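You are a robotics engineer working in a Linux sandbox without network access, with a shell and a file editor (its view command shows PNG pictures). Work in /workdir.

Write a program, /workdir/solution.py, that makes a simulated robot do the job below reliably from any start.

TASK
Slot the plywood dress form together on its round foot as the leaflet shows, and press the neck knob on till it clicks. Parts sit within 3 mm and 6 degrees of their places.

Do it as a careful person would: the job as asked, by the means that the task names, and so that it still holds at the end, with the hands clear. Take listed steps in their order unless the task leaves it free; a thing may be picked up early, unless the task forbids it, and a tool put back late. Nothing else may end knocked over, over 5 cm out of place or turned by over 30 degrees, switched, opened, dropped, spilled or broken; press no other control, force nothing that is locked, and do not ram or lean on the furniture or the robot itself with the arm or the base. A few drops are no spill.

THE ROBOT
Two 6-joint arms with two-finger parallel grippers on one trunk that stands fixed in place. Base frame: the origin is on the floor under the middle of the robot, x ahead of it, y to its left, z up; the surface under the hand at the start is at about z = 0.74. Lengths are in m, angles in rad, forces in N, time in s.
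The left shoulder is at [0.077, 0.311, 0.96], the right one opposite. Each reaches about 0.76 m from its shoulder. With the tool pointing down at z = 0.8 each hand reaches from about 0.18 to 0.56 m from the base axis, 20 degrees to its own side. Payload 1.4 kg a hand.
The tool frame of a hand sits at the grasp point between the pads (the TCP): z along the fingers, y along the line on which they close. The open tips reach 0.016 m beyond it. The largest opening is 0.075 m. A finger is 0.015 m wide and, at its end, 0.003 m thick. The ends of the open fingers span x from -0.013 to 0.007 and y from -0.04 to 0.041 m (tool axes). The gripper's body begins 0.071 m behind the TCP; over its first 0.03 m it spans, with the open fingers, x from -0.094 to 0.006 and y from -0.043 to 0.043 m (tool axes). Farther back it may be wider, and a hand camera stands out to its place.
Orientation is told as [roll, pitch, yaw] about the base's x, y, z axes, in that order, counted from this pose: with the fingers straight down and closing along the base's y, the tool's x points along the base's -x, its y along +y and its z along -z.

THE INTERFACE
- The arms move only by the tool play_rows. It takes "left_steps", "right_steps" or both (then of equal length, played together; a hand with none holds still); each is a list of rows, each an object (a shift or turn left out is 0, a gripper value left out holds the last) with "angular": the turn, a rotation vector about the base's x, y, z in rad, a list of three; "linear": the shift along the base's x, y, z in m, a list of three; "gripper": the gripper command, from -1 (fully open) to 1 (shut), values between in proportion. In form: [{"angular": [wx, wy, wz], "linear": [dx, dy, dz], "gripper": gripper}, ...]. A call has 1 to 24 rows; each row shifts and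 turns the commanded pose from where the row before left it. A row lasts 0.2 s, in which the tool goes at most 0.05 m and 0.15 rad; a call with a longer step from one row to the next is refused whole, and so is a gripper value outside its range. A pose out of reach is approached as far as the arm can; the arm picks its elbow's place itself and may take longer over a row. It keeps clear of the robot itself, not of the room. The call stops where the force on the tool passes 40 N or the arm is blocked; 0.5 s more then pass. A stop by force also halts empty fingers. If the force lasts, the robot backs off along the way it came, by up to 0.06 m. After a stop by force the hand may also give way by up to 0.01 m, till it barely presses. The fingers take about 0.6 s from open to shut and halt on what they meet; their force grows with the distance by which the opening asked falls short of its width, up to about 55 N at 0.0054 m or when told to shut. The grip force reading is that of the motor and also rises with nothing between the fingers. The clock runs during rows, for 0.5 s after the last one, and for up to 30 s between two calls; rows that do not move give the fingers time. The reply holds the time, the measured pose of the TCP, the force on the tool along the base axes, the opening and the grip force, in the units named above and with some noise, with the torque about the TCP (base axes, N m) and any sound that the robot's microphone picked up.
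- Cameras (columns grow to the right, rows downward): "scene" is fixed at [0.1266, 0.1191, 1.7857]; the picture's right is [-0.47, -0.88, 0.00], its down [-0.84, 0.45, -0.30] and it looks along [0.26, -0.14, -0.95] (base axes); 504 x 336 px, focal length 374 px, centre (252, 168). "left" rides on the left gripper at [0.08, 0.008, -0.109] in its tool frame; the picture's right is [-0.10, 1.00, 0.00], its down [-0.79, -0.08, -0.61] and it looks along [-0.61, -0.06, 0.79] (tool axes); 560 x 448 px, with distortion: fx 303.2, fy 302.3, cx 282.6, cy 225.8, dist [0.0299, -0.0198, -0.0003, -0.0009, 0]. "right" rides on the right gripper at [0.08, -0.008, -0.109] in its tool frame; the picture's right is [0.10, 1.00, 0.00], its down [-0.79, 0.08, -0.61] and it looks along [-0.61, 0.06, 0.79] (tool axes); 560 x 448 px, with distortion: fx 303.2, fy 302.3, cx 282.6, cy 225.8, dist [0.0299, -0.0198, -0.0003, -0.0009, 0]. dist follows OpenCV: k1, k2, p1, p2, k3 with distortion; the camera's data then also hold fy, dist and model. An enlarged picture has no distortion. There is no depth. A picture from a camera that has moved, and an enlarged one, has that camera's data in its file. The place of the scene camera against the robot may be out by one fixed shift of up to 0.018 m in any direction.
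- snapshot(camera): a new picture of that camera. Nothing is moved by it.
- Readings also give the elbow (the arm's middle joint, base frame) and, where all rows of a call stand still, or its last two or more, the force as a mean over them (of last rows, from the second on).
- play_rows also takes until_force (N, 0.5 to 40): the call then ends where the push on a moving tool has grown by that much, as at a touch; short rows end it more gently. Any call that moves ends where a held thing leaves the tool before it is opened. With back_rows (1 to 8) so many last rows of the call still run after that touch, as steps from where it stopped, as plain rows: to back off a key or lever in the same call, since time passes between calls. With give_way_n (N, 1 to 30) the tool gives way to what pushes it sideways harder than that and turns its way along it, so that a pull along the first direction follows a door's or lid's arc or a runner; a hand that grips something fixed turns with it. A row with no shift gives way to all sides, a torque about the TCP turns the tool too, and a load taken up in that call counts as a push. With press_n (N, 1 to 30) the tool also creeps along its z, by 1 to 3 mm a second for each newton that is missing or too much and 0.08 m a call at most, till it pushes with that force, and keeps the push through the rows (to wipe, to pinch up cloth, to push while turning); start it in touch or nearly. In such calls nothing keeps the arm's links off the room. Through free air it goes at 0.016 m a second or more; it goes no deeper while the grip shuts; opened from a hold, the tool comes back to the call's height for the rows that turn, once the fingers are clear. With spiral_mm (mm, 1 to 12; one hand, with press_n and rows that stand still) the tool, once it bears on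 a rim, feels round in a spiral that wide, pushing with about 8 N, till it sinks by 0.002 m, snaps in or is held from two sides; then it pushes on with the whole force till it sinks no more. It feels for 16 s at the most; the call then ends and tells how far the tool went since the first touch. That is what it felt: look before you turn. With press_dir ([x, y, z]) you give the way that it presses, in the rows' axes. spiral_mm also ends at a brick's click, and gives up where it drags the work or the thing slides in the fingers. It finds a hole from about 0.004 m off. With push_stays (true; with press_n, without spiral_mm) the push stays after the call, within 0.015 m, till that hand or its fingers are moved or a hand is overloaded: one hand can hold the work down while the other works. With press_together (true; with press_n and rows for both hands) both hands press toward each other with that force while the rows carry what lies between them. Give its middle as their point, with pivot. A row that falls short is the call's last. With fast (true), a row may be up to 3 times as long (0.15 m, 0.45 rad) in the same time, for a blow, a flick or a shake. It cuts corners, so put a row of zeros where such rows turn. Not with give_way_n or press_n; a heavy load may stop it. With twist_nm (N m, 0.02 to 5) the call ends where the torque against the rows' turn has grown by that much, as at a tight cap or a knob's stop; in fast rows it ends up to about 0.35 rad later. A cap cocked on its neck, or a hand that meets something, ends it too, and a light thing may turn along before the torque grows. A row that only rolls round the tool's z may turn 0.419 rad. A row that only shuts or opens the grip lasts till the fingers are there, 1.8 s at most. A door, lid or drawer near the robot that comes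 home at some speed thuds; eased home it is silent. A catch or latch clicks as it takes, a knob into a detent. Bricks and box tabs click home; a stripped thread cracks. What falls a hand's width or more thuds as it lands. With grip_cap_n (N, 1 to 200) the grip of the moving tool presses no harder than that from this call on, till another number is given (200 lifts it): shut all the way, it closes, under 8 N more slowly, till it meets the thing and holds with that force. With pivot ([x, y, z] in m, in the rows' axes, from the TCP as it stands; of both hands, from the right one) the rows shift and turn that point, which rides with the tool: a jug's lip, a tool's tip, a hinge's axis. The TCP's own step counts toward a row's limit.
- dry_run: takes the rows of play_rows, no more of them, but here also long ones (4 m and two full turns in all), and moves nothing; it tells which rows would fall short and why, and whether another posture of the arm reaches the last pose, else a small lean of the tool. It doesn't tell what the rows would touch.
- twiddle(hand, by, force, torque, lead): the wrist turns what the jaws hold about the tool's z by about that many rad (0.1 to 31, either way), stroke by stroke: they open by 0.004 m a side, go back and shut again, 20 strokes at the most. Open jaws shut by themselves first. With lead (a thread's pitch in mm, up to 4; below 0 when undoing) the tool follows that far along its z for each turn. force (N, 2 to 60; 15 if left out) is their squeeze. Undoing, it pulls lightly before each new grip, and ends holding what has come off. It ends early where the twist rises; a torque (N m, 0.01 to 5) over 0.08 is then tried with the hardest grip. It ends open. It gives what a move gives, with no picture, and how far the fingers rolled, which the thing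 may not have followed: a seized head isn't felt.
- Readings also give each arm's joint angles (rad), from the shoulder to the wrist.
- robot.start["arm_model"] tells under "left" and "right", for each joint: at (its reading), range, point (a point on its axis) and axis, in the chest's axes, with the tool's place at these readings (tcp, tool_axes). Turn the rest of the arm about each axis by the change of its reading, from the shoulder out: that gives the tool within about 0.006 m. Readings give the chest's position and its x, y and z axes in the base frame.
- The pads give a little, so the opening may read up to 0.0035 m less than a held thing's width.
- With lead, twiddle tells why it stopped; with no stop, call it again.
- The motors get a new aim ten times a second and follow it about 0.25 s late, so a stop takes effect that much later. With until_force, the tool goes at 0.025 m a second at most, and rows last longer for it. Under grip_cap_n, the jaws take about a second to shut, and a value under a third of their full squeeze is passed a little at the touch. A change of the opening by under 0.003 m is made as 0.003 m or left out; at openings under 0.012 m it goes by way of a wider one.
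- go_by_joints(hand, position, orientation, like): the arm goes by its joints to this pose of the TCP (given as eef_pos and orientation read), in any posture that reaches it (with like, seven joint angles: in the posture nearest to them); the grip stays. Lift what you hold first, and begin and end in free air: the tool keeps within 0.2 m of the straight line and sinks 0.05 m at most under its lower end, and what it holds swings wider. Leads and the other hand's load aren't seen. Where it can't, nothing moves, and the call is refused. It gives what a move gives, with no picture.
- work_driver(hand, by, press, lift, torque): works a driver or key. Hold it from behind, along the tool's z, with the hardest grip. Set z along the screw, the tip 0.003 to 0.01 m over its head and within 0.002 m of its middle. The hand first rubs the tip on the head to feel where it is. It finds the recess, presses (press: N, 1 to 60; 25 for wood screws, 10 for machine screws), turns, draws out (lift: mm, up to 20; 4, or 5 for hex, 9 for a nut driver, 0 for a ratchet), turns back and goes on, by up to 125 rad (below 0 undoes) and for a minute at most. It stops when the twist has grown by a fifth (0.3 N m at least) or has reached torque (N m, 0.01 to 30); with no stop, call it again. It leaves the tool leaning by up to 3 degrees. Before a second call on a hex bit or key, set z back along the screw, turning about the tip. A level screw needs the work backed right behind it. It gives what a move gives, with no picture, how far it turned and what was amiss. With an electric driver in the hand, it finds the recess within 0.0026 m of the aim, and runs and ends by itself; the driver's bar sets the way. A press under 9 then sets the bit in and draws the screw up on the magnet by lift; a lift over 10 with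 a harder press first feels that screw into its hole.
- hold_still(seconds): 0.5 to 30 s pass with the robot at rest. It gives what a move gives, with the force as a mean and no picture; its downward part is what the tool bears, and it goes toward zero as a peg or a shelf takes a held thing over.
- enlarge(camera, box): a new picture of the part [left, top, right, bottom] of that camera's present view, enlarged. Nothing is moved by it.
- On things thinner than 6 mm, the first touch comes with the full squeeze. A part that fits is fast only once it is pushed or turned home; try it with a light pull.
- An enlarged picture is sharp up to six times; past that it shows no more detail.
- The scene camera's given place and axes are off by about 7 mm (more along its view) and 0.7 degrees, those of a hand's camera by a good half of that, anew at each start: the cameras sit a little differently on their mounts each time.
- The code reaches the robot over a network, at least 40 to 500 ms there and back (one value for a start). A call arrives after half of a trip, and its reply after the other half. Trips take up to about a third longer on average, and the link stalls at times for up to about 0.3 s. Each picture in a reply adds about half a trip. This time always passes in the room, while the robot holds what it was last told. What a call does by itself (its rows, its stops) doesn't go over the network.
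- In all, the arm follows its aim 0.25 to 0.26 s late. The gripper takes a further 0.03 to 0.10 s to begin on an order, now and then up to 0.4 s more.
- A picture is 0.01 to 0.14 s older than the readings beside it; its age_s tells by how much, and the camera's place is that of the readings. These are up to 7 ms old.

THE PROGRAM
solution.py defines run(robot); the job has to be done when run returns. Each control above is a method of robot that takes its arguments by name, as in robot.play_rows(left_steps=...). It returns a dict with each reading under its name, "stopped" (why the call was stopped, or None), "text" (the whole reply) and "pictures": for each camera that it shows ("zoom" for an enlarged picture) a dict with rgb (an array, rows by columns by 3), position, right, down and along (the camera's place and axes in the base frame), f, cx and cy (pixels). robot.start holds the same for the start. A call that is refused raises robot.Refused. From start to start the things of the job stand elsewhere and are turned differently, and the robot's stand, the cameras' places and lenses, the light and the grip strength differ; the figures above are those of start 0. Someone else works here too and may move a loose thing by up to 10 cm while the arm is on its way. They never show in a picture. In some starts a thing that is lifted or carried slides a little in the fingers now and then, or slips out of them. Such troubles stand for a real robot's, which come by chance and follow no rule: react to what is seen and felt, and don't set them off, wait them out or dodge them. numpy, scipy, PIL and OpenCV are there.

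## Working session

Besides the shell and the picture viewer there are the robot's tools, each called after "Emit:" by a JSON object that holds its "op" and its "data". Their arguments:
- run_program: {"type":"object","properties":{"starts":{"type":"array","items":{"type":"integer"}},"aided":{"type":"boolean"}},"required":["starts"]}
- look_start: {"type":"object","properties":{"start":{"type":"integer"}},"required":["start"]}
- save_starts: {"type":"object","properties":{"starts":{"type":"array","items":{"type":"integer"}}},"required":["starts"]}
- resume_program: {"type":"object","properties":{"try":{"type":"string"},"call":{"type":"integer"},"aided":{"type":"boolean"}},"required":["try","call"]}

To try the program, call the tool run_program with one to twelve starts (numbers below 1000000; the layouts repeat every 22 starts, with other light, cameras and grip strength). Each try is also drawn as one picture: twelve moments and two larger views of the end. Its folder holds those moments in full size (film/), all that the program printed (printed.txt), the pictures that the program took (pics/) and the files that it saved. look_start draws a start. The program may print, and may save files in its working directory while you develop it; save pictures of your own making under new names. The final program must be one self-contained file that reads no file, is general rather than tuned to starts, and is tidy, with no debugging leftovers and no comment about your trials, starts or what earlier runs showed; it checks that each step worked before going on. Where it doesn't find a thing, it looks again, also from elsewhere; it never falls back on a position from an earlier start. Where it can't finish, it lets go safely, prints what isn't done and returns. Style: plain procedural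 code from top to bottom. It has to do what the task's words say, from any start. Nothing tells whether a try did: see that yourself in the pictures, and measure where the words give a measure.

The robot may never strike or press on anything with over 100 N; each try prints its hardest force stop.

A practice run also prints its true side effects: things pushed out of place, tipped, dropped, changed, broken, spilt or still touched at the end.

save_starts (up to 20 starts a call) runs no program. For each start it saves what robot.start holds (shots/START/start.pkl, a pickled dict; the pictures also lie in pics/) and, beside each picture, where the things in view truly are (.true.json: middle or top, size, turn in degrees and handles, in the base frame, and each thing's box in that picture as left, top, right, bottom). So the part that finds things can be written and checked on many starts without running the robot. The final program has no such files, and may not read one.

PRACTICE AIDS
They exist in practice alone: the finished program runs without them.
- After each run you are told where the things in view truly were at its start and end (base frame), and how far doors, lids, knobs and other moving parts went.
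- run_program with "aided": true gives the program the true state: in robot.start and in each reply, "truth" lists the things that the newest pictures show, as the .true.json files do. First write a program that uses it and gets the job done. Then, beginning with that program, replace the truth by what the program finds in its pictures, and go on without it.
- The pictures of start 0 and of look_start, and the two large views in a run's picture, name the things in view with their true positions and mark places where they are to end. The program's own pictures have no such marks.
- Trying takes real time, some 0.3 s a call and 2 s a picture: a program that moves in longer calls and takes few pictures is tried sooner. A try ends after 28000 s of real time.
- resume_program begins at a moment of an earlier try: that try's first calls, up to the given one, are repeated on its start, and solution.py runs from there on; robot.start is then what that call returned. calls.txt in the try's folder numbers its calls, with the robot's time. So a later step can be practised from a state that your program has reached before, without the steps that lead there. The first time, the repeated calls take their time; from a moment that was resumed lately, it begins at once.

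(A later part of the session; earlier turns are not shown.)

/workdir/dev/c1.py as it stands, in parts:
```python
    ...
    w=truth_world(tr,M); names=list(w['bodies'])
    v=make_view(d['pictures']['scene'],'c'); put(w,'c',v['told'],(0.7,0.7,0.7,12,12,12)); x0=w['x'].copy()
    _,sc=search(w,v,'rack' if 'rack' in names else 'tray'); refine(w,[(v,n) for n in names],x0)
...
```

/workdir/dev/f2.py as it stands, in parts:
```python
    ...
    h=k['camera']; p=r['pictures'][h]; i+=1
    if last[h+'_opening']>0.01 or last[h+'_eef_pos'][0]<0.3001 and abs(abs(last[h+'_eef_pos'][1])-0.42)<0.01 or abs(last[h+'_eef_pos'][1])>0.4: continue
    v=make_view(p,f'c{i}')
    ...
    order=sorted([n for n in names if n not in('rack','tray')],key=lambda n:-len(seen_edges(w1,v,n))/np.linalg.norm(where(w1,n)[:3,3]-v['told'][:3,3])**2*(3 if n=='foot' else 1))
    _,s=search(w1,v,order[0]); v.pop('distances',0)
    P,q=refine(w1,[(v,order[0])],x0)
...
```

View /workdir/pics/a.png

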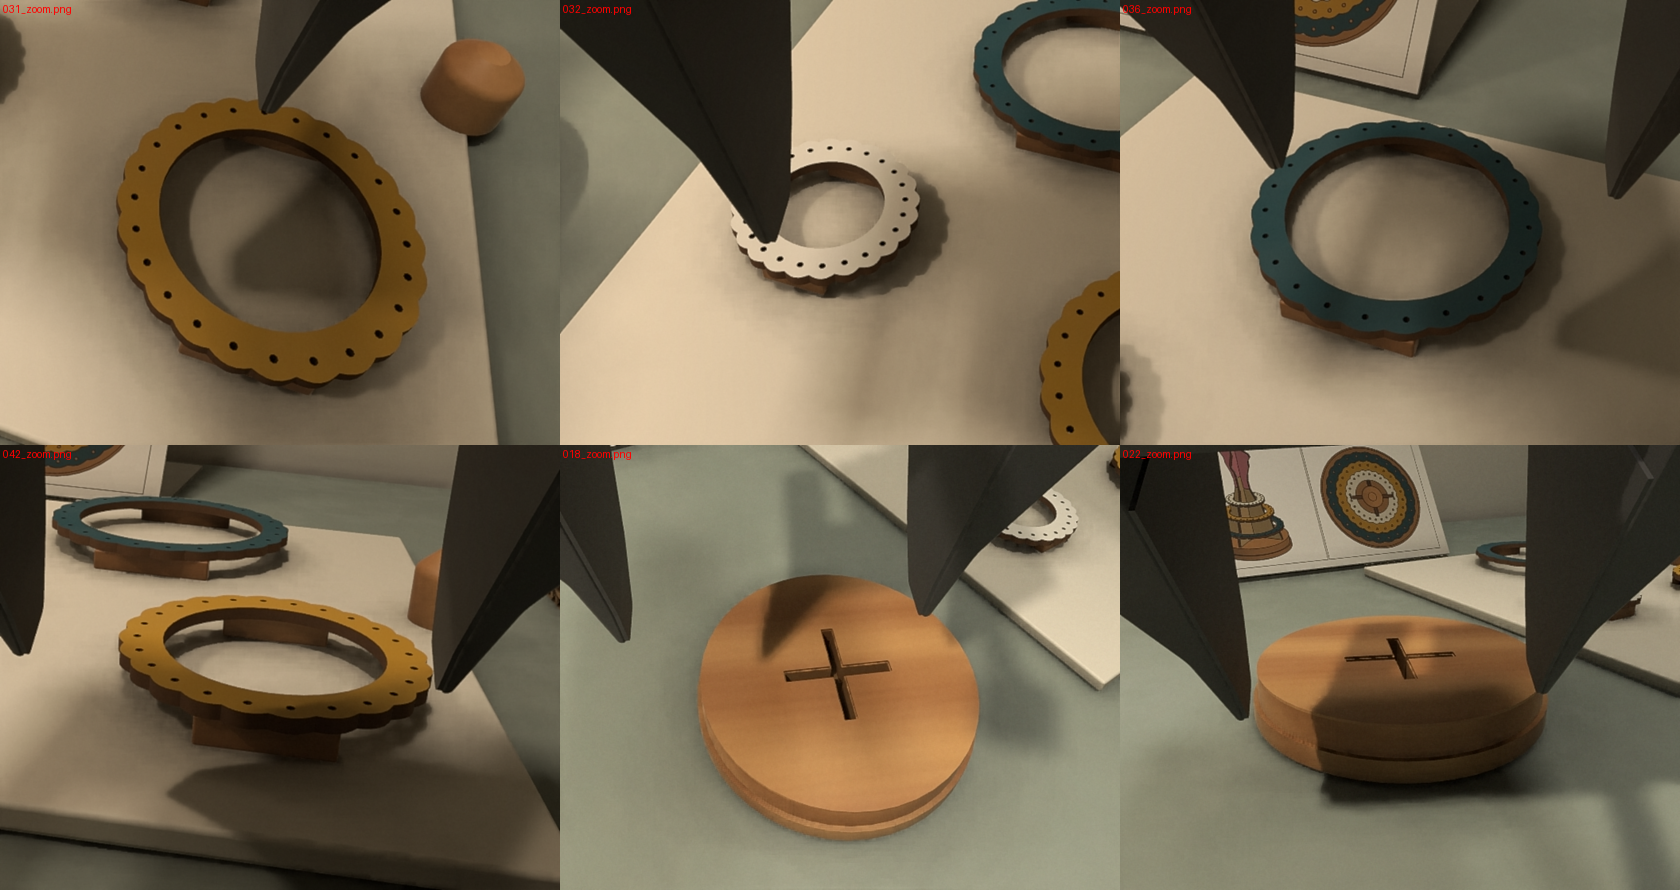

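```bash
mkdir -p /workdir/dev/src; cd /workdir/dev/src
cat > a_geometry.py <<'EOF'
"""Slot the plywood dress form together on its foot and press the neck knob on.

Every part is known by its outline. One Kalman filter holds the poses of the parts together with the
errors of both arms and cameras; each picture is matched against the outlines and fed into it.
One hand carries a part while the camera of the other watches the joint.
Poses are 4 x 4 matrices in metres; outlines, spreads and angles are written in mm and degrees.
"""
import cv2
import numpy as np
from scipy.spatial import ConvexHull
from scipy.spatial.transform import Rotation

MM = 0.001
X, Y, Z = np.eye(3)
RANDOM = np.random.default_rng(0)


class Setback(Exception):
    """A step went wrong in a way that calls for a fresh look and another go."""


# ---------------------------------------------------------------- geometry

def unit(v):
    return v / np.maximum(np.linalg.norm(v, axis=-1, keepdims=True), 1e-12)


def spin(vector):
    return cv2.Rodrigues(np.asarray(vector, float))[0]


def turn(axis, degrees):
    return spin(np.radians(degrees) * axis)


def pose(axes=np.eye(3), place=(0, 0, 0)):
    T = np.eye(4)
    T[:3, :3], T[:3, 3] = axes, place
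    return T


def inverse(T):
    return pose(T[:3, :3].T, -T[:3, :3].T @ T[:3, 3])


def apply(T, points):
    return np.asarray(points) @ T[:3, :3].T + T[:3, 3]


def shifted(T, step):
    return pose(T[:3, :3], T[:3, 3] + step)


def from_twist(twist):
    return pose(spin(twist[:3]), twist[3:])


def to_twist(T):
    return np.r_[Rotation.from_matrix(T[:3, :3]).as_rotvec(), T[:3, 3]]


def adjoint(T):
    A = np.zeros((6, 6))
    A[:3, :3] = A[3:, 3:] = T[:3, :3]
    A[3:, :3] = np.cross(T[:3, 3], T[:3, :3].T).T
    return A


def apart(A, B):
    """The distance between two poses in mm and in degrees."""
    twist = to_twist(inverse(A) @ B)
    return np.linalg.norm(twist[3:]) / MM, np.degrees(np.linalg.norm(twist[:3]))


def heading_of(direction):
    return np.degrees(np.arctan2(direction[1], direction[0]))


def wrapped(degrees, period=360):
    return (degrees + period / 2) % period - period / 2


def variances(spread):
    """The covariance of a twist whose spread is given as three angles and three lengths."""
    return np.diag(np.r_[np.radians(spread[:3]), np.multiply(spread[3:], MM)] ** 2)


EOF
cat > b_shapes.py <<'EOF'
# ---------------------------------------------------------------- shapes

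UPRIGHT = np.array([X, Z, -Y]).T


def circle(radius, count=96):
    angles = np.arange(count) * 2 * np.pi / count
    return np.c_[np.cos(angles), np.sin(angles)] * np.reshape(radius, (-1, 1))


def slab(loops, low, high, axes=np.eye(3)):
    """A solid cut from sheet, with a signed distance map of its outline."""
    corner = loops[0].min(0) - 12
    size = loops[0].max(0) + 12 - corner
    cell = max(0.25, size.max() / 600)
    mask = np.zeros((size[::-1] / cell).astype(int) + 1, np.uint8)
    cv2.fillPoly(mask, [np.round((loop - corner) / cell * 16).astype(np.int32) for loop in loops], 1, shift=4)
    field = cv2.distanceTransform(1 - mask, cv2.DIST_L2, 5) - cv2.distanceTransform(mask, cv2.DIST_L2, 5)
    return dict(axes=axes, field=field * cell * MM, corner=corner * MM, cell=cell * MM,
                low=np.r_[loops[0].min(0), low] * MM, high=np.r_[loops[0].max(0), high] * MM)


def outline_distance(solid, points):
    index = (points[..., :2] - solid['corner']) / solid['cell']
    inside = np.clip(np.round(index).astype(int), 0, np.array(solid['field'].shape[::-1]) - 1)
    beyond = np.linalg.norm(np.trunc(index - inside), axis=-1) * solid['cell']
    return solid['field'][inside[..., 1], inside[..., 0]] + beyond


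def solid_distance(solid, points):
    points = points @ solid['axes']
    sideways = outline_distance(solid, points)
    through = np.maximum(solid['low'][2] - points[..., 2], points[..., 2] - solid['high'][2])
    return np.hypot(np.maximum(sideways, 0), np.maximum(through, 0)) + np.minimum(np.maximum(sideways, through), 0)


def rim(loop, height, side, step, axes=np.eye(3)):
    """Edge samples round a face that looks along side * z: point, tangent, both normals, is it a crease."""
    rows = []
    for a, b in zip(loop, np.roll(loop, -1, 0)):
        t, count = unit(b - a), int(np.linalg.norm(b - a) / step + 0.65)
        for k in range(count):
            point = np.r_[a + (b - a) * (k + 0.5) / count, height] * MM
            rows.append(np.r_[axes @ point, axes @ [*t, 0], axes @ [0, 0, side], axes @ [t[1], -t[0], 0], 1])
    return np.array(rows)


def face(solid, side, step):
    """Points well inside one face of a slab, each with its normal."""
    grid = np.mgrid[tuple(slice(solid['low'][i], solid['high'][i], step * MM) for i in (0, 1))].reshape(2, -1).T
    grid = grid[outline_distance(solid, grid) < -2 * MM]
    points = np.c_[grid, np.full(len(grid), solid['high' if side > 0 else 'low'][2])]
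    return np.c_[points @ solid['axes'].T, np.tile(solid['axes'][:, 2] * side, (len(grid), 1))]


def sheet_shape(loops, low, high, colour, axes=np.eye(3), step=1.6):
    solid = slab(loops, low, high, axes)
    edges = [rim(loop, height, side, step, axes) for loop in loops for height, side in ((low, -1), (high, 1))]
    return dict(solids=[solid], edges=np.concatenate(edges), colour=colour,
                skin=np.r_[face(solid, 1, 2.5 * step), face(solid, -1, 2.5 * step)])


def panel_shape(colour, one_side, other_side=None):
    outline = np.r_[one_side, np.array(other_side or one_side)[::-1] * [-1, 1]]
    return sheet_shape([outline], -2, 2, colour, UPRIGHT)


def hoop_shape(colour, outer, inner, scallop):
    crests = np.cos(np.pi * wrapped(np.arange(144), 6) / 6)
    return sheet_shape([circle(outer - scallop * (1 - crests), 144), circle(inner, 60)[::-1]], 0, 4, colour, step=2.4)


def foot_shape():
    arm = np.array([(2.3, 2.3), (22.7, 2.3), (22.7, -2.3)])
    cross = np.concatenate([arm @ turn(Z, 90 * k)[:2, :2] for k in range(4)])
    top, bottom = slab([circle(58), cross], -14, 0), slab([circle(60)], -22, -14)
    edges = np.r_[rim(circle(58), 0, 1, 3), rim(cross, 0, 1, 1.6), rim(circle(60), -22, -1, 3)]
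    return dict(solids=[top, bottom], edges=edges, skin=face(top, 1, 8), colour='orange')


def knob_shape():
    profile = np.array([(8.5, 10), (8.5, 0), (13, 0), (13, 19.8), (5, 27), (0, 27)]) * MM
    along = unit(np.diff(profile, axis=0))
    normals = np.c_[along[:, 1], 0 * along[:, 0], -along[:, 0]]
    corners, along = np.insert(profile, 1, 0, axis=1), np.insert(along, 1, 0, axis=1)
    half, edges, skin = turn(Z, 5), [], []
    for R in (turn(Z, angle) for angle in range(0, 360, 10)):
        for i in range(1, 5):
            edges.append(np.r_[R @ corners[i], R @ Y, R @ normals[i - 1], R @ normals[i], i < 3])
        for i, count in ((1, 1), (2, 9), (3, 5)):
            for k in range(count):
                point, normal = R @ (corners[i] + (corners[i + 1] - corners[i]) * (k + 0.5) / count), R @ normals[i]
                edges.append(np.r_[point, R @ along[i], half @ normal, half.T @ normal, 0])
                skin.append(np.r_[point, normal])
    solids = [slab([circle(13)], 0, 19.8), slab([circle(9)], 19, 23.4), slab([circle(5)], 23, 27)]
    return dict(solids=solids, edges=np.array(edges), skin=np.array(skin[::2]), colour='orange')


def slot_below(depth):
    return [(2.2, depth), (2.2, 1.5), (3.7, 0)]


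def slot_above(top, floor):
    return [(3.7, top), (2.2, top - 1.5), (2.2, floor)]


SKIRT = [(21, 0), (22, 1), (22, 12), (53, 12), (50, 28), (41.4, 28), (41.4, 32.5), (38.6, 54), (30.4, 54),
         (30.4, 58.5), (27.6, 78), (19.4, 78), (19.4, 83), (13, 102)]
SHOULDER = [(13, 0), (12.6, 12), (13.6, 23), (21.1, 44.5), (22.1, 56), (27, 64), (25, 70), (8, 77.5), (8, 86.3),
            (6.3, 88)]
NECK = [(12, 44), (12, 52), (8, 52), (8, 62.3), (6.3, 64)]
BOARD = np.array([(-125, -140), (125, -140), (125, 140), (-125, 140)], float)
SHAPES = {
    'foot': foot_shape(),
    'short skirt': panel_shape('tan', SKIRT + slot_above(102, 57)),
    'tall skirt': panel_shape('tan', slot_below(57) + SKIRT + [(13, 126)] + slot_above(126, 114)),
    'large hoop': hoop_shape('teal', 54, 42, 1.5),
    'middle hoop': hoop_shape('yellow', 43, 31, 1.5),
    'small hoop': hoop_shape('white', 32, 20, 1.5),
    'wide bodice': panel_shape('pink', slot_below(12) + SHOULDER + slot_above(88, 48)),
    'narrow bodice': panel_shape('pink', slot_below(24) + [(13, 0), (21, 14), (23, 26), (18.5, 35)] + NECK,
                                 slot_below(24) + [(13, 0), (14.5, 18), (16, 32)] + NECK),
    'knob': knob_shape(),
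    'board': sheet_shape([BOARD], -8, 0, 'white', step=7),
}
SHAPES['other board'] = SHAPES['board']
PANELS = ('short skirt', 'tall skirt', 'wide bodice', 'narrow bodice')
HOOPS = ('large hoop', 'middle hoop', 'small hoop')
BOARDS = ('board', 'other board')
# Hues as the logarithms of red over green and of green over blue, then the tolerance of each.
HUES = {'orange': (0.25, 0.32, 0.09, 0.16), 'tan': (0.16, 0.29, 0.08, 0.14), 'pink': (0.38, -0.07, 0.16, 0.14),
        'teal': (-0.26, -0.06, 0.17, 0.15), 'yellow': (0.21, 0.68, 0.12, 0.28), 'white': (0.01, 0.01, 0.07, 0.09)}
TABLE = 0.74


def middle_of(name):
    points = SHAPES[name]['edges'][:, :3]
    return (points.min(0) + points.max(0)) / 2


def radius_of(name):
    return np.linalg.norm(SHAPES[name]['edges'][:, :3] - middle_of(name), axis=1).max()


EOF
cat > c_arm.py <<'EOF'
# ---------------------------------------------------------------- arms and grippers

HANDS = {'left': 1, 'right': -1}
DOWN = np.diag([-1.0, 1, -1])
FLANGE = np.array([[0, 0, 1.0], [0, 1, 0], [-1, 0, 0]])
LOWEST = np.array([-2.583, -1.536, 0.035, -1.536, 0.035, -2.059])
HIGHEST = np.array([3.019, 2.059, 3.054, 1.536, 3.107, 2.059])
STRAIGHT = np.array([0, 0, np.pi / 2, 0, np.pi / 2, 0])
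MASSES = np.array([0, 0, 1.15, 0.75, 0.6, 0, 0.75])
YIELD = np.array([0, 0.0006, 0.0008, 0.006, 0.01, 0])
WIDEST = 0.075
PAD = np.array([1.5, 0, 6.5]) * MM
# Cross-sections of a finger in the tool's frame: z, far x, near x, inner and outer y from the pad.
FINGER = np.array([(12.5, -4.8, 7.1, 0, 2.6), (-13.8, -28, 7.1, 1, 7.2), (-56, -66, 7.5, 3, 24), (-70, -78, 7.5, 4, 24)])
PALM = np.array([(x, y, z) for x in (-94, 7) for y in (-45, 45) for z in (-70, -105)]) * MM
# The camera, its stalk and the housing as balls: x, y, z, radius.
BALLS = np.array([(88, 0, -120, 30), (40, 0, -135, 22), (-44, 0, -115, 42), (-44, 0, -166, 42)]) * MM


def shoulder(hand):
    return np.array([0.06, 0.3 * HANDS[hand], 0.96])


def tool_axes(heading, pitch):
    """Fingers that lean forward from straight down by the pitch and close across the heading."""
    return turn(Z, heading) @ turn(Y, -pitch) @ DOWN


def arm_chain(hand, joints):
    """A point and the axis of each joint, and the tool's pose."""
    side = HANDS[hand]
    links = ((shoulder(hand), -side * Z), ((0.02, 0, 0), Y), ((0, 0, 0.264), Y), ((0.245, 0, 0.06), Y),
             ((0.074, 0, 0), side * Z), ((0, 0, 0), -side * X))
    R, point, points, axes = np.eye(3), np.zeros(3), [], []
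    for (offset, axis), angle in zip(links, joints - STRAIGHT):
        point = point + R @ offset
        points.append(point)
        axes.append(R @ axis)
        R = R @ spin(axis * angle)
    return np.array(points), np.array(axes), pose(R @ FLANGE, point + R @ [0.1663, 0, -0.044])


def arm_joints(hand, T):
    """The joint angles for a tool pose, and how far it lies inside the arm's reach."""
    side = HANDS[hand]
    wrist = apply(T, [-0.044, 0, -0.1663]) - shoulder(hand)
    swing = np.arctan2(wrist[1], wrist[0])
    R = spin(-swing * Z) @ T[:3, :3] @ FLANGE.T
    pitch, yaw = np.arctan2(-R[2, 0], R[0, 0]), np.arcsin(np.clip(R[1, 0], -1, 1))
    rest = (spin(pitch * Y) @ spin(yaw * Z)).T @ R
    out, up = np.hypot(*wrist[:2]) - 0.02 - 0.074 * np.cos(pitch), wrist[2] + 0.074 * np.sin(pitch)
    upper, fore = 0.264, np.hypot(0.245, 0.06)
    bend = np.arccos(np.clip((out ** 2 + up ** 2 - upper ** 2 - fore ** 2) / (2 * upper * fore), -1, 1))
    lift = np.arctan2(out, up) - np.arctan2(fore * np.sin(bend), upper + fore * np.cos(bend))
    elbow = bend + np.arctan2(0.06, 0.245)
    joints = STRAIGHT + [-side * swing, lift, elbow - np.pi / 2, pitch - lift - elbow + np.pi / 2, side * yaw,
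                         -side * np.arctan2(rest[2, 1], rest[1, 1])]
    return joints, upper + fore - np.hypot(out, up)


def gravity_torques(hand, joints):
    points, axes, T = arm_chain(hand, joints)
    arms = np.r_[points, [apply(T, [-0.03, 0, -0.1])]] - points[:, None]
    torques = arms[..., 0] * axes[:, None, 1] - arms[..., 1] * axes[:, None, 0]
    return 9.81 * np.triu(torques * MASSES, 1).sum(1)


def finger_corners(sections, side, opening):
    return np.array([(x, side * (y + opening / 2 / MM), z) for z, far, near, inner, outer in sections
                     for x in (far, near) for y in (inner, outer)]) * MM


def finger_edges(opening):
    """Samples of the edges that outline the fingers in the hand's own camera."""
    lines = (((7.1, 0.3, 12.5), (7.1, 2.5, 12.5), 3), ((7.1, 2.5, 12.5), (7, 7.2, -13.8), 16),
             ((7, 7.2, -13.8), (7.5, 24.2, -55.7), 24), ((-4.8, -0.6, 11.7), (-50.8, 2.2, -39.2), 24))
    rows = []
    for side in (1, -1):
        for a, b, count in lines:
            a, b = ((np.array(end) * MM + Y * opening / 2) * [1, side, 1] for end in (a, b))
            rows += [np.r_[a + (b - a) * t, unit(b - a)] for t in np.linspace(0, 1, count + 4)[2:-2]]
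    return np.array(rows)


def gripper_hulls(opening):
    corners = [finger_corners(part, side, opening) for side in (1, -1) for part in (FINGER[:2], FINGER[1:])]
    return [ConvexHull(points).equations for points in corners + [PALM]]


def gripper_balls(opening):
    """Balls that cover the hand: x, y, z, radius."""
    sections = np.array([np.interp(np.arange(-12.5, 70, 3.3), -FINGER[:, 0], column) for column in FINGER.T]).T
    fingers = np.concatenate([finger_corners(sections, side, opening).reshape(-1, 2, 2, 3) for side in (1, -1)])
    fingers = (fingers[:, 0] + np.linspace(0, 1, 4)[:, None, None, None] * (fingers[:, 1] - fingers[:, 0])).reshape(-1, 3)
    palm = [(x, y, -78, 8) for x in np.linspace(-86, -1, 9) for y in np.linspace(-37, 37, 8)]
    return np.r_[np.c_[fingers, np.zeros(len(fingers))], np.array(palm) * MM, BALLS]


EOF
cat > d_world.py <<'EOF'
# ---------------------------------------------------------------- the filter

ARM_SPREADS = {'base': (0.5, 0.8, 0.5, 6, 6, 6), 'camera': (0.4, 0.4, 0.4, 5, 5, 5)}
JOINT_SPREAD = np.radians([0.9, 0.6, 0.6, 2.2, 2.2, 2.2])
WOBBLE = (0.2, 0.2, 0.2, 0.8, 0.8, 0.8)
NAMES = ['scene', *SHAPES, *HANDS] + [f'{hand} {part}' for hand in HANDS for part in ('base', 'joints', 'sag', 'camera')]
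SLOTS = {name: slice(6 * k, 6 * k + 6) for k, name in enumerate(NAMES)}
SIZE = 6 * len(NAMES)


def picture_pose(picture):
    axes = np.array([picture[key] for key in ('right', 'down', 'along')]).T
    return pose(Rotation.from_matrix(axes).as_matrix(), picture['position'])


def read_pose(reply, hand):
    return pose(Rotation.from_euler('xyz', reply[hand + '_orientation']).as_matrix() @ DOWN, reply[hand + '_eef_pos'])


def new_world(robot):
    """All that is known: the filter's state and covariance, and what each thing rests on or in."""
    world = dict(robot=robot, x=np.zeros(SIZE), P=np.zeros((SIZE, SIZE)), local={}, parent={}, reply=robot.start,
                 told={}, mount={}, racked=set(), last_seen={}, seated=[])
    put(world, 'scene', picture_pose(robot.start['pictures']['scene']), None, variances((0.7, 0.7, 0.7, 12, 12, 12)))
    for hand in HANDS:
        world['told'][hand] = read_pose(robot.start, hand)
        world['mount'][hand] = inverse(world['told'][hand]) @ picture_pose(robot.start['pictures'][hand])
        put(world, hand + ' base', pose(place=shoulder(hand)), None, variances(ARM_SPREADS['base']))
        put(world, hand + ' joints', None, None, np.diag(JOINT_SPREAD ** 2))
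        put(world, hand + ' sag', None, None, np.diag((0.8 * YIELD) ** 2))
        put(world, hand, np.eye(4), None, variances(WOBBLE))
        put(world, hand + ' camera', world['mount'][hand], hand, variances(ARM_SPREADS['camera']))
    return world


def put(world, name, local, parent, covariance):
    slot = SLOTS[name]
    world['local'][name], world['parent'][name] = local, parent
    world['x'][slot] = world['P'][slot] = world['P'][:, slot] = 0
    world['P'][slot, slot] = covariance


def things(world):
    return [name for name in SHAPES if name in world['local']]


def held_by(world, hand):
    return next((name for name in things(world) if world['parent'][name] == hand), None)


def joint_errors(world, hand, torques):
    return world['x'][SLOTS[hand + ' joints']] + (YIELD + world['x'][SLOTS[hand + ' sag']]) * torques


def base_error(world, hand):
    return where(world, hand + ' base') @ pose(place=-shoulder(hand))


def frame(world, name):
    """The pose of a body in the base frame, and how its twist there depends on the state."""
    T, J = np.eye(4), np.zeros((6, SIZE))
    if name in HANDS:
        joints = arm_joints(name, world['told'][name])[0]
        torques = gravity_torques(name, joints)
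        points, axes, T = arm_chain(name, joints + joint_errors(world, name, torques))
        T, J = base_error(world, name) @ T, frame(world, name + ' base')[1]
        screws = adjoint(base_error(world, name)) @ np.c_[axes, np.cross(points, axes)].T
        J[:, SLOTS[name + ' joints']], J[:, SLOTS[name + ' sag']] = screws, screws * torques
    elif world['parent'][name]:
        T, J = frame(world, world['parent'][name])
    T = T @ world['local'][name] @ from_twist(world['x'][SLOTS[name]])
    J[:, SLOTS[name]] += adjoint(T)
    return T, J


def where(world, name):
    return frame(world, name)[0]


def middle(world, name):
    return apply(where(world, name), middle_of(name))


def relative(world, base, name):
    """The pose of a body seen from another, and how its own twist depends on the state."""
    (A, Ja), (B, Jb) = frame(world, base), frame(world, name)
    return inverse(A) @ B, adjoint(inverse(B)) @ (Jb - Ja)


def attach(world, name, parent):
    """From now on the thing moves with this parent, or with nothing."""
    T, J = frame(world, name)
    T, D = relative(world, parent, name) if parent else (T, adjoint(inverse(T)) @ J)
    F = np.eye(SIZE)
    F[SLOTS[name]] = D
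    world['local'][name], world['parent'][name], world['P'] = T, parent, F @ world['P'] @ F.T
    world['x'][SLOTS[name]] = 0


def about(T, centre, spread):
    """The covariance of a body's own twist when it stirs about a point, in the base frame's axes."""
    A = adjoint(inverse(T) @ pose(place=centre))
    return A @ variances(spread) @ A.T


def loosen(world, name, spread):
    T = where(world, name)
    world['P'][SLOTS[name], SLOTS[name]] += about(T, T[:3, 3], spread)


def unrest(world, name):
    """How a thing may have stirred unseen, for one unit of doubt."""
    Q, parent, T = np.zeros((SIZE, SIZE)), world['parent'][name], where(world, name)
    if parent in HANDS:
        own = about(T, where(world, parent)[:3, 3], (1, 1, 1, 0.7, 0.7, 0.7))
    elif parent:
        Q, own = unrest(world, parent), about(T, T[:3, 3], (0.5, 0.5, 0.5, 0.3, 0.3, 0.8))
    else:
        lean = 0.05 if name == 'foot' else 0.7
        own = about(T, T[:3, 3], (lean, lean, 1.2, 1, 1, lean / 2))
    Q[SLOTS[name], SLOTS[name]] += own + variances((0, 0, 2.5 * (name in HOOPS), 0, 0, 0))
    return Q


def absorb(world, camera, name, seen, noise):
    """Take in a measured pose of a body in a camera's frame."""
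    start, P = world['x'], world['P']
    for _ in range(3):
        T, D = relative(world, camera, name)
        S = D @ P @ D.T + noise
        gain = np.linalg.solve(S, D @ P).T
        world['x'] = start + gain @ (to_twist(inverse(T) @ seen) + D @ (world['x'] - start))
    P = P - gain @ S @ gain.T
    world['P'] = (P + P.T) / 2
    for thing in things(world):
        world['local'][thing] = world['local'][thing] @ from_twist(world['x'][SLOTS[thing]])
        world['x'][SLOTS[thing]] = 0


def note_tool(world, hand, told):
    """Take in a new reading of a tool; what its model does not explain fades as it travels."""
    distance, angle = apart(world['told'][hand], told)
    keep, slot = np.exp(-(distance + 3 * angle) / 150), SLOTS[hand]
    world['told'][hand] = told
    world['x'][slot] *= keep
    world['P'][slot] *= keep
    world['P'][:, slot] *= keep
    world['P'][slot, slot] += (1 - keep ** 2) * variances(WOBBLE)
    slot = SLOTS[hand + ' joints']
    world['P'][slot, slot] += (1 - keep ** 2) * np.diag((0.015 * JOINT_SPREAD) ** 2)


def joints_for(world, hand, T):
    """The joint readings at which the tool truly has this pose, and the margin left to the arm's limits."""
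    T = inverse(base_error(world, hand)) @ T @ inverse(from_twist(world['x'][SLOTS[hand]]))
    joints, slack = arm_joints(hand, T)
    joints = joints - joint_errors(world, hand, gravity_torques(hand, joints))
    return joints, min(slack, 0.1 * np.minimum(joints - LOWEST, HIGHEST - joints).min())


EOF
cat > e_vision.py <<'EOF'
# ---------------------------------------------------------------- vision

RAIL = 0.013


def sample(image, pixels):
    pixels = pixels.astype(np.float32)
    return cv2.remap(image, pixels[..., 0], pixels[..., 1], cv2.INTER_LINEAR)


def white_of(picture):
    """The hue that white has in a camera, from the brightest unclipped pixels of a wide picture."""
    rgb = picture['rgb'].reshape(-1, 3)
    levels = np.log(rgb[rgb.max(1) < 252] + 4.0)
    hues = -np.diff(levels[levels.sum(1) > np.percentile(levels.sum(1), 88)], axis=1)
    return np.clip(np.median(hues, axis=0), (-0.08, 0), (0.1, 0.17))


def make_view(picture, camera, white):
    """A picture without distortion, with its hues, its gradients and the distances from its edges."""
    rgb, f = picture['rgb'], picture['f']
    if 'dist' in picture:
        lens = np.array([[f, 0, picture['cx']], [0, picture['fy'], picture['cy']], [0, 0, 1]])
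        rgb = cv2.undistort(rgb, lens, np.array(picture['dist']), None, lens * [[1], [1], [1]] * [1, f / lens[1, 1], 1])
    levels = np.log(cv2.GaussianBlur(rgb.astype(np.float32), (0, 0), 1.2) + 4)
    hues = -np.diff(levels, axis=2) - white * np.clip((255 - rgb.max(2, keepdims=True)) / 10, 0, 1)
    r, g, b = cv2.split(cv2.GaussianBlur(np.log(rgb.astype(np.float32) + 20), (0, 0), 0.9))
    tone = cv2.merge([(r + g + b) / 3, 1.5 * (r - g), 1.2 * (g - b)])
    gx, gy = (cv2.Sobel(tone, cv2.CV_32F, *order, scale=1 / 8) for order in ((1, 0), (0, 1)))
    xx, xy, yy = (gx * gx).sum(2), (gx * gy).sum(2), (gy * gy).sum(2)
    angle, strength = 0.5 * np.arctan2(2 * xy, xx - yy), np.sqrt(xx + yy)
    grid, across = np.dstack(np.indices(angle.shape)[::-1]), np.dstack([np.cos(angle), np.sin(angle)])
    ridge = (strength > 0.02) & (strength >= sample(strength, grid + across)) & (strength > sample(strength, grid - across))
    lines = [ridge & (np.abs(wrapped(np.degrees(angle) - 15 * k, 180)) < 17) for k in range(12)]
    distances = [cv2.distanceTransform((~line).astype(np.uint8), cv2.DIST_L2, 3) for line in lines]
    return dict(camera=camera, rgb=rgb, f=f, centre=np.array([picture['cx'], picture['cy']]) - 0.5, gx=gx, gy=gy,
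                size=np.array(rgb.shape[1::-1]), hues=hues, light=levels.mean(2), distances=np.minimum(distances, 99))


def likeness(view, colour):
    """For each pixel, from 0 to 1, how well it has that colour."""
    if colour not in view:
        off = (((view['hues'] - HUES[colour][:2]) / HUES[colour][2:]) ** 2).sum(2)
        darkest = np.percentile(view['light'], 95) - 0.6 if colour == 'white' else 3.0
        view[colour] = (np.clip(4 * (view['light'] - darkest), 0, 1) / (1 + off ** 3)).astype(np.float32)
    return view[colour]


def project(view, points):
    return points[..., :2] / np.maximum(points[..., 2:], 0.01) * view['f'] + view['centre']


def in_picture(view, points, border=4):
    pixels = project(view, points)
    return (points[..., 2] > 0.03) & (pixels > border).all(-1) & (pixels < view['size'] - 1 - border).all(-1)


def look_up(image, pixels, *layer):
    pixels = np.round(pixels).astype(int)
    return image[(*layer, np.clip(pixels[..., 1], 0, image.shape[-2] - 1), np.clip(pixels[..., 0], 0, image.shape[-1] - 1))]


def edge_normals(T, edges):
    """The unit normals of edge samples in the picture, and the nearest of the twelve directions."""
    points, tangents = apply(T, edges[:, :3]), edges[:, 3:6] @ T[:3, :3].T
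    along = tangents[:, :2] * points[:, 2:] - points[:, :2] * tangents[:, 2:]
    normals = unit(np.c_[-along[:, 1], along[:, 0]])
    return normals, np.round(heading_of(normals.T) / 15).astype(int) % 12


def behind_slab(solid, points, eye, margin):
    points = points @ solid['axes']
    rays = eye @ solid['axes'] - points + 1e-9
    a, b = (solid['low'] - margin - points) / rays, (solid['high'] + margin - points) / rays
    enter, leave = np.maximum(np.minimum(a, b).max(1), 0), np.minimum(np.maximum(a, b).min(1), 1)
    hidden = enter < leave
    t = enter[hidden, None] + (leave - enter)[hidden, None] * np.linspace(0, 1, 14)
    passed = points[hidden, None] + t[..., None] * rays[hidden, None]
    hidden[hidden] = (outline_distance(solid, passed) < margin - 0.2 * MM).any(1)
    return hidden


def behind_hull(planes, points, eye, margin):
    slopes = (eye - points) @ planes[:, :3].T + 1e-9
    t = (margin - points @ planes[:, :3].T - planes[:, 3]) / slopes
    return np.where(slopes < 0, t, 0).max(1) < np.where(slopes > 0, t, 1).min(1)


def screens(world, camera, name):
    """All that may hide a thing from a camera: a test, its shape, and the camera's pose in its frame."""
    eye = where(world, camera)
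    found = [(behind_slab, solid, inverse(where(world, other)) @ eye) for other in things(world)
             if other != name and other not in BOARDS for solid in SHAPES[other]['solids']]
    return found + [(behind_hull, hull, inverse(where(world, hand)) @ eye) for hand in HANDS
                    for hull in gripper_hulls(world['reply'][hand + '_opening'])]


def facing(name, T, racked):
    """The edge and skin samples of a thing that look toward the camera."""
    edges, skin, eye = SHAPES[name]['edges'], SHAPES[name]['skin'], inverse(T)[:3, 3]
    rays = unit(eye - edges[:, :3])
    one, other = (rays * edges[:, 6:9]).sum(1) > 0, (rays * edges[:, 9:12]).sum(1) > 0
    edges = edges[((one != other) | one & (edges[:, 12] > 0)) & (np.abs((rays * edges[:, 3:6]).sum(1)) < 0.97)]
    skin = skin[(unit(eye - skin[:, :3]) * skin[:, 3:]).sum(1) > 0.25]
    lowest = RAIL if racked else -1
    return edges[edges[:, 2] > lowest], skin[skin[:, 2] > lowest]


def visible(view, name, T, racked, others):
    """The edge and skin samples that a view shows of a thing at this pose, and their share of the edges."""
    edges, skin = facing(name, T, racked)
    points = np.r_[edges[:, :3] + 0.4 * MM * (edges[:, 6:9] + edges[:, 9:12]), skin[:, :3] + 0.4 * MM * skin[:, 3:]]
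    shown = np.ones(len(points), bool)
    for solid in SHAPES[name]['solids']:
        shown &= ~behind_slab(solid, points, inverse(T)[:3, 3], 0)
    whole = shown[:len(edges)].sum()
    points = apply(T, points)
    shown &= in_picture(view, points)
    for test, shape, eye in others:
        shown[shown] = ~test(shape, apply(eye, points[shown]), eye[:3, 3], 0.7 * MM)
    return edges[shown[:len(edges)]], skin[shown[len(edges):]], shown[:len(edges)].sum() / max(whole, 1)


def thinned(rows, count):
    return rows[np.linspace(0, len(rows) - 1, min(len(rows), count)).astype(int)]


def best_twist(view, edges, T, covariance):
    """Draw poses from the covariance and breed the one whose edges lie best on those of the picture."""
    edges = thinned(edges, 150)
    directions, root = edge_normals(T, edges)[1], np.linalg.cholesky(covariance + 1e-12 * np.eye(6))

    def placed(draws):
        twists = draws @ root.T
        axes = T[:3, :3] @ Rotation.from_rotvec(twists[:, :3]).as_matrix()
        return (edges[:, :3] @ axes.transpose(0, 2, 1) + apply(T, twists[:, 3:])[:, None]).astype(np.float32)

    def scores(draws, blur):
        points = placed(draws)
        near = 1 / (1 + (look_up(view['distances'], project(view, points), directions) / blur) ** 2)
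        return np.where(in_picture(view, points, 0), near, 0.15).mean(1) - 0.004 * (draws ** 2).sum(1)

    motion = 20 * (project(view, placed(0.05 * np.eye(6))) - project(view, placed(np.zeros((1, 6))))).reshape(6, -1)
    power, modes = np.linalg.eigh(motion @ motion.T / len(edges))
    pixels = np.sqrt(np.maximum(power, 1e-9))
    blur = max(1.5, pixels.max() / 7)
    draws = RANDOM.normal(size=(2000, 6)) @ (modes * np.minimum(1.2, pixels / blur / 2)).T
    draws[0] = 0
    draws = draws[np.r_[0, np.argsort(-scores(draws, blur))[:19]]]
    while True:
        for _ in range(2):
            steps = RANDOM.normal(size=(len(draws), 30, 6)) @ (modes * np.minimum(0.5, 0.5 * blur / pixels)).T
            steps[:, 0] = 0
            brood = draws[:, None] + steps
            marks = scores(brood.reshape(-1, 6), blur).reshape(len(draws), -1)
            draws, marks = brood[np.arange(len(draws)), marks.argmax(1)], marks.max(1)
        if blur <= 1.5:
            return root @ draws[marks.argmax()]
        draws, blur = draws[np.argsort(-marks)[:max(6, len(draws) * 2 // 3)]], max(1.5, 0.6 * blur)


def edge_offsets(view, pixels, normals, blur):
    """How far along its normal the picture's edge lies from each sample, and how sure that is."""
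    steps = np.arange(-int(2.5 * blur) - 2, int(2.5 * blur) + 3)
    places = pixels[:, None] + normals[:, None] * steps[:, None]
    gx, gy = sample(view['gx'], places), sample(view['gy'], places)
    nx, ny = normals[:, 0, None, None], normals[:, 1, None, None]
    across, along = np.linalg.norm(gx * nx + gy * ny, axis=2), np.linalg.norm(gy * nx - gx * ny, axis=2)
    before, peak, after = across[:, :-2], across[:, 1:-1], across[:, 2:]
    clean = np.maximum(peak - 1.5 * along[:, 1:-1] - 0.006, 0) * (peak > before) * (peak >= after)
    offsets = steps[1:-1] + np.clip(0.5 * (before - after) / np.minimum(before - 2 * peak + after, -1e-9), -1, 1)
    weights = clean / (clean + 0.025) * np.exp(-0.5 * (offsets / blur) ** 2)
    total = weights.sum(1)
    return (weights * offsets).sum(1) / (total + 1e-9), total / (total + 0.15)


def fit_edges(view, edges, T, twist, covariance):
    """Settle the edges on the picture's: the pose, its covariance and the share of edges borne out."""
    prior = np.linalg.inv(covariance + 1e-12 * np.eye(6))
    finest = max(0.8, 0.22 * MM * view['f'] / apply(T, edges[:, :3].mean(0))[2])
    for blur in finest * np.array([2.5, 2, 1.5, 1.2, 1, 1, 1]):
        seen = T @ from_twist(twist)
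        points, normals = apply(seen, edges[:, :3]), edge_normals(seen, edges)[0]
        slopes = np.c_[normals, -(normals * points[:, :2]).sum(1) / points[:, 2]] * view['f'] / points[:, 2:]
        slopes = slopes @ seen[:3, :3]
        H = np.c_[np.cross(edges[:, :3], slopes), slopes]
        offsets, sure = edge_offsets(view, project(view, points), normals, blur)
        weighed = H.T * sure / (1.5 * finest) ** 2
        twist = twist + np.linalg.solve(weighed @ H + prior, weighed @ offsets - prior @ twist)
    centre = adjoint(pose(place=edges[:, :3].mean(0)))
    noise = np.linalg.inv(weighed @ H + prior / 25) + centre @ variances((0.08,) * 6) @ centre.T
    return T @ from_twist(twist), noise, np.mean(sure > 0.5)


def measure(view, name, T, covariance, racked, others):
    """Match a thing in a view near this pose; the mark runs from 0 to 1."""
    edges = visible(view, name, T, racked, others)[0]
    if len(edges) < 25:
        return dict(mark=0, share=0)
    twist = best_twist(view, edges, T, covariance)
    edges, skin, share = visible(view, name, T @ from_twist(twist), racked, others)
    if len(edges) < 25:
        return dict(mark=0, share=0)
    seen, noise, support = fit_edges(view, edges, T, twist, covariance)
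    hues = look_up(likeness(view, SHAPES[name]['colour']), project(view, apply(seen, skin[:, :3])))
    colour = (hues.sum() + 3) / (len(hues) + 3)
    return dict(pose=seen, noise=noise, share=share, mark=support * min(1, colour / 0.7))


def observe(world, view, name, doubt=3):
    """Measure a known thing in a view and take it in; true if it was seen."""
    camera, Q = view['camera'], unrest(world, name)
    T, D = relative(world, camera, name)
    match = measure(view, name, T, D @ (world['P'] + doubt ** 2 * Q) @ D.T, name in world['racked'],
                    screens(world, camera, name))
    if match['mark'] < 0.62 or match['share'] < 0.2:
        return False
    surprise = to_twist(inverse(T) @ match['pose'])
    for stir in (0.05, 0.3, 1, 3, 10)[:5 if match['share'] > 0.4 and match['mark'] > 0.7 else 2]:
        P = world['P'] + stir ** 2 * Q
        if surprise @ np.linalg.solve(D @ P @ D.T + match['noise'], surprise) < 20:
            world['P'] = P
            absorb(world, camera, name, match['pose'], match['noise'])
            return True
    return False


def calibrate_camera(world, hand, picture):
    """Find where the camera sits on its hand from the outline of the open fingers."""
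    view, edges = make_view(picture, hand + ' camera', 0), finger_edges(WIDEST)
    T, D = relative(world, view['camera'], hand)
    covariance = D @ world['P'] @ D.T
    seen, noise, support = fit_edges(view, edges, T, best_twist(view, edges, T, 2 * covariance), covariance)
    if support > 0.6:
        absorb(world, view['camera'], hand, seen, noise)
    return support > 0.6


def take_view(world, source, points):
    """A picture from the scene camera or a hand's, enlarged so that these points fill it."""
    lens, camera = world['robot'].start['pictures'][source], source + ' camera' * (source in HANDS)
    size = np.array(lens['rgb'].shape[1::-1])
    wide = dict(f=lens['f'], centre=np.array([lens['cx'], lens['cy']]))
    pixels = np.clip(project(wide, apply(inverse(where(world, camera)), points)), 0, size)
    span = size * np.clip((np.ptp(pixels, axis=0) / size).max(), 1 / 4.5, 1)
    corner = np.clip((pixels.min(0) + pixels.max(0) - span) / 2, 0, size - span)
    if span[0] > 0.9 * size[0]:
        picture = world['robot'].snapshot(camera=source)['pictures'][source]
    else:
        picture = world['robot'].enlarge(camera=source, box=[*corner.tolist(), *(corner + span).tolist()])['pictures']['zoom']
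    if source in HANDS:
        note_tool(world, source, picture_pose(picture) @ inverse(world['mount'][source]))
    return make_view(picture, camera, world['white'].get(source, 0))


def look(world, hand, names, also=(), doubt=3):
    """Take one picture of these things with a hand's camera; true if all of them were seen in it."""
    points = np.concatenate([apply(where(world, name), thinned(SHAPES[name]['edges'], 40)[:, :3]) for name in names])
    D = relative(world, hand + ' camera', names[0])[1]
    border = 0.003 * doubt + 2.5 * np.sqrt(np.trace((D @ world['P'] @ D.T)[3:, 3:]) / 3)
    view = take_view(world, hand, np.concatenate([points + border * axis for axis in (X, Y, Z, -X, -Y, -Z)]))
    seen = [observe(world, view, name, doubt) or observe(world, view, name, 3 * doubt) for name in names]
    for name in also:
        if name in things(world) and name not in names:
            observe(world, view, name)
    return all(seen)


EOF
```

```text
(no output)
```

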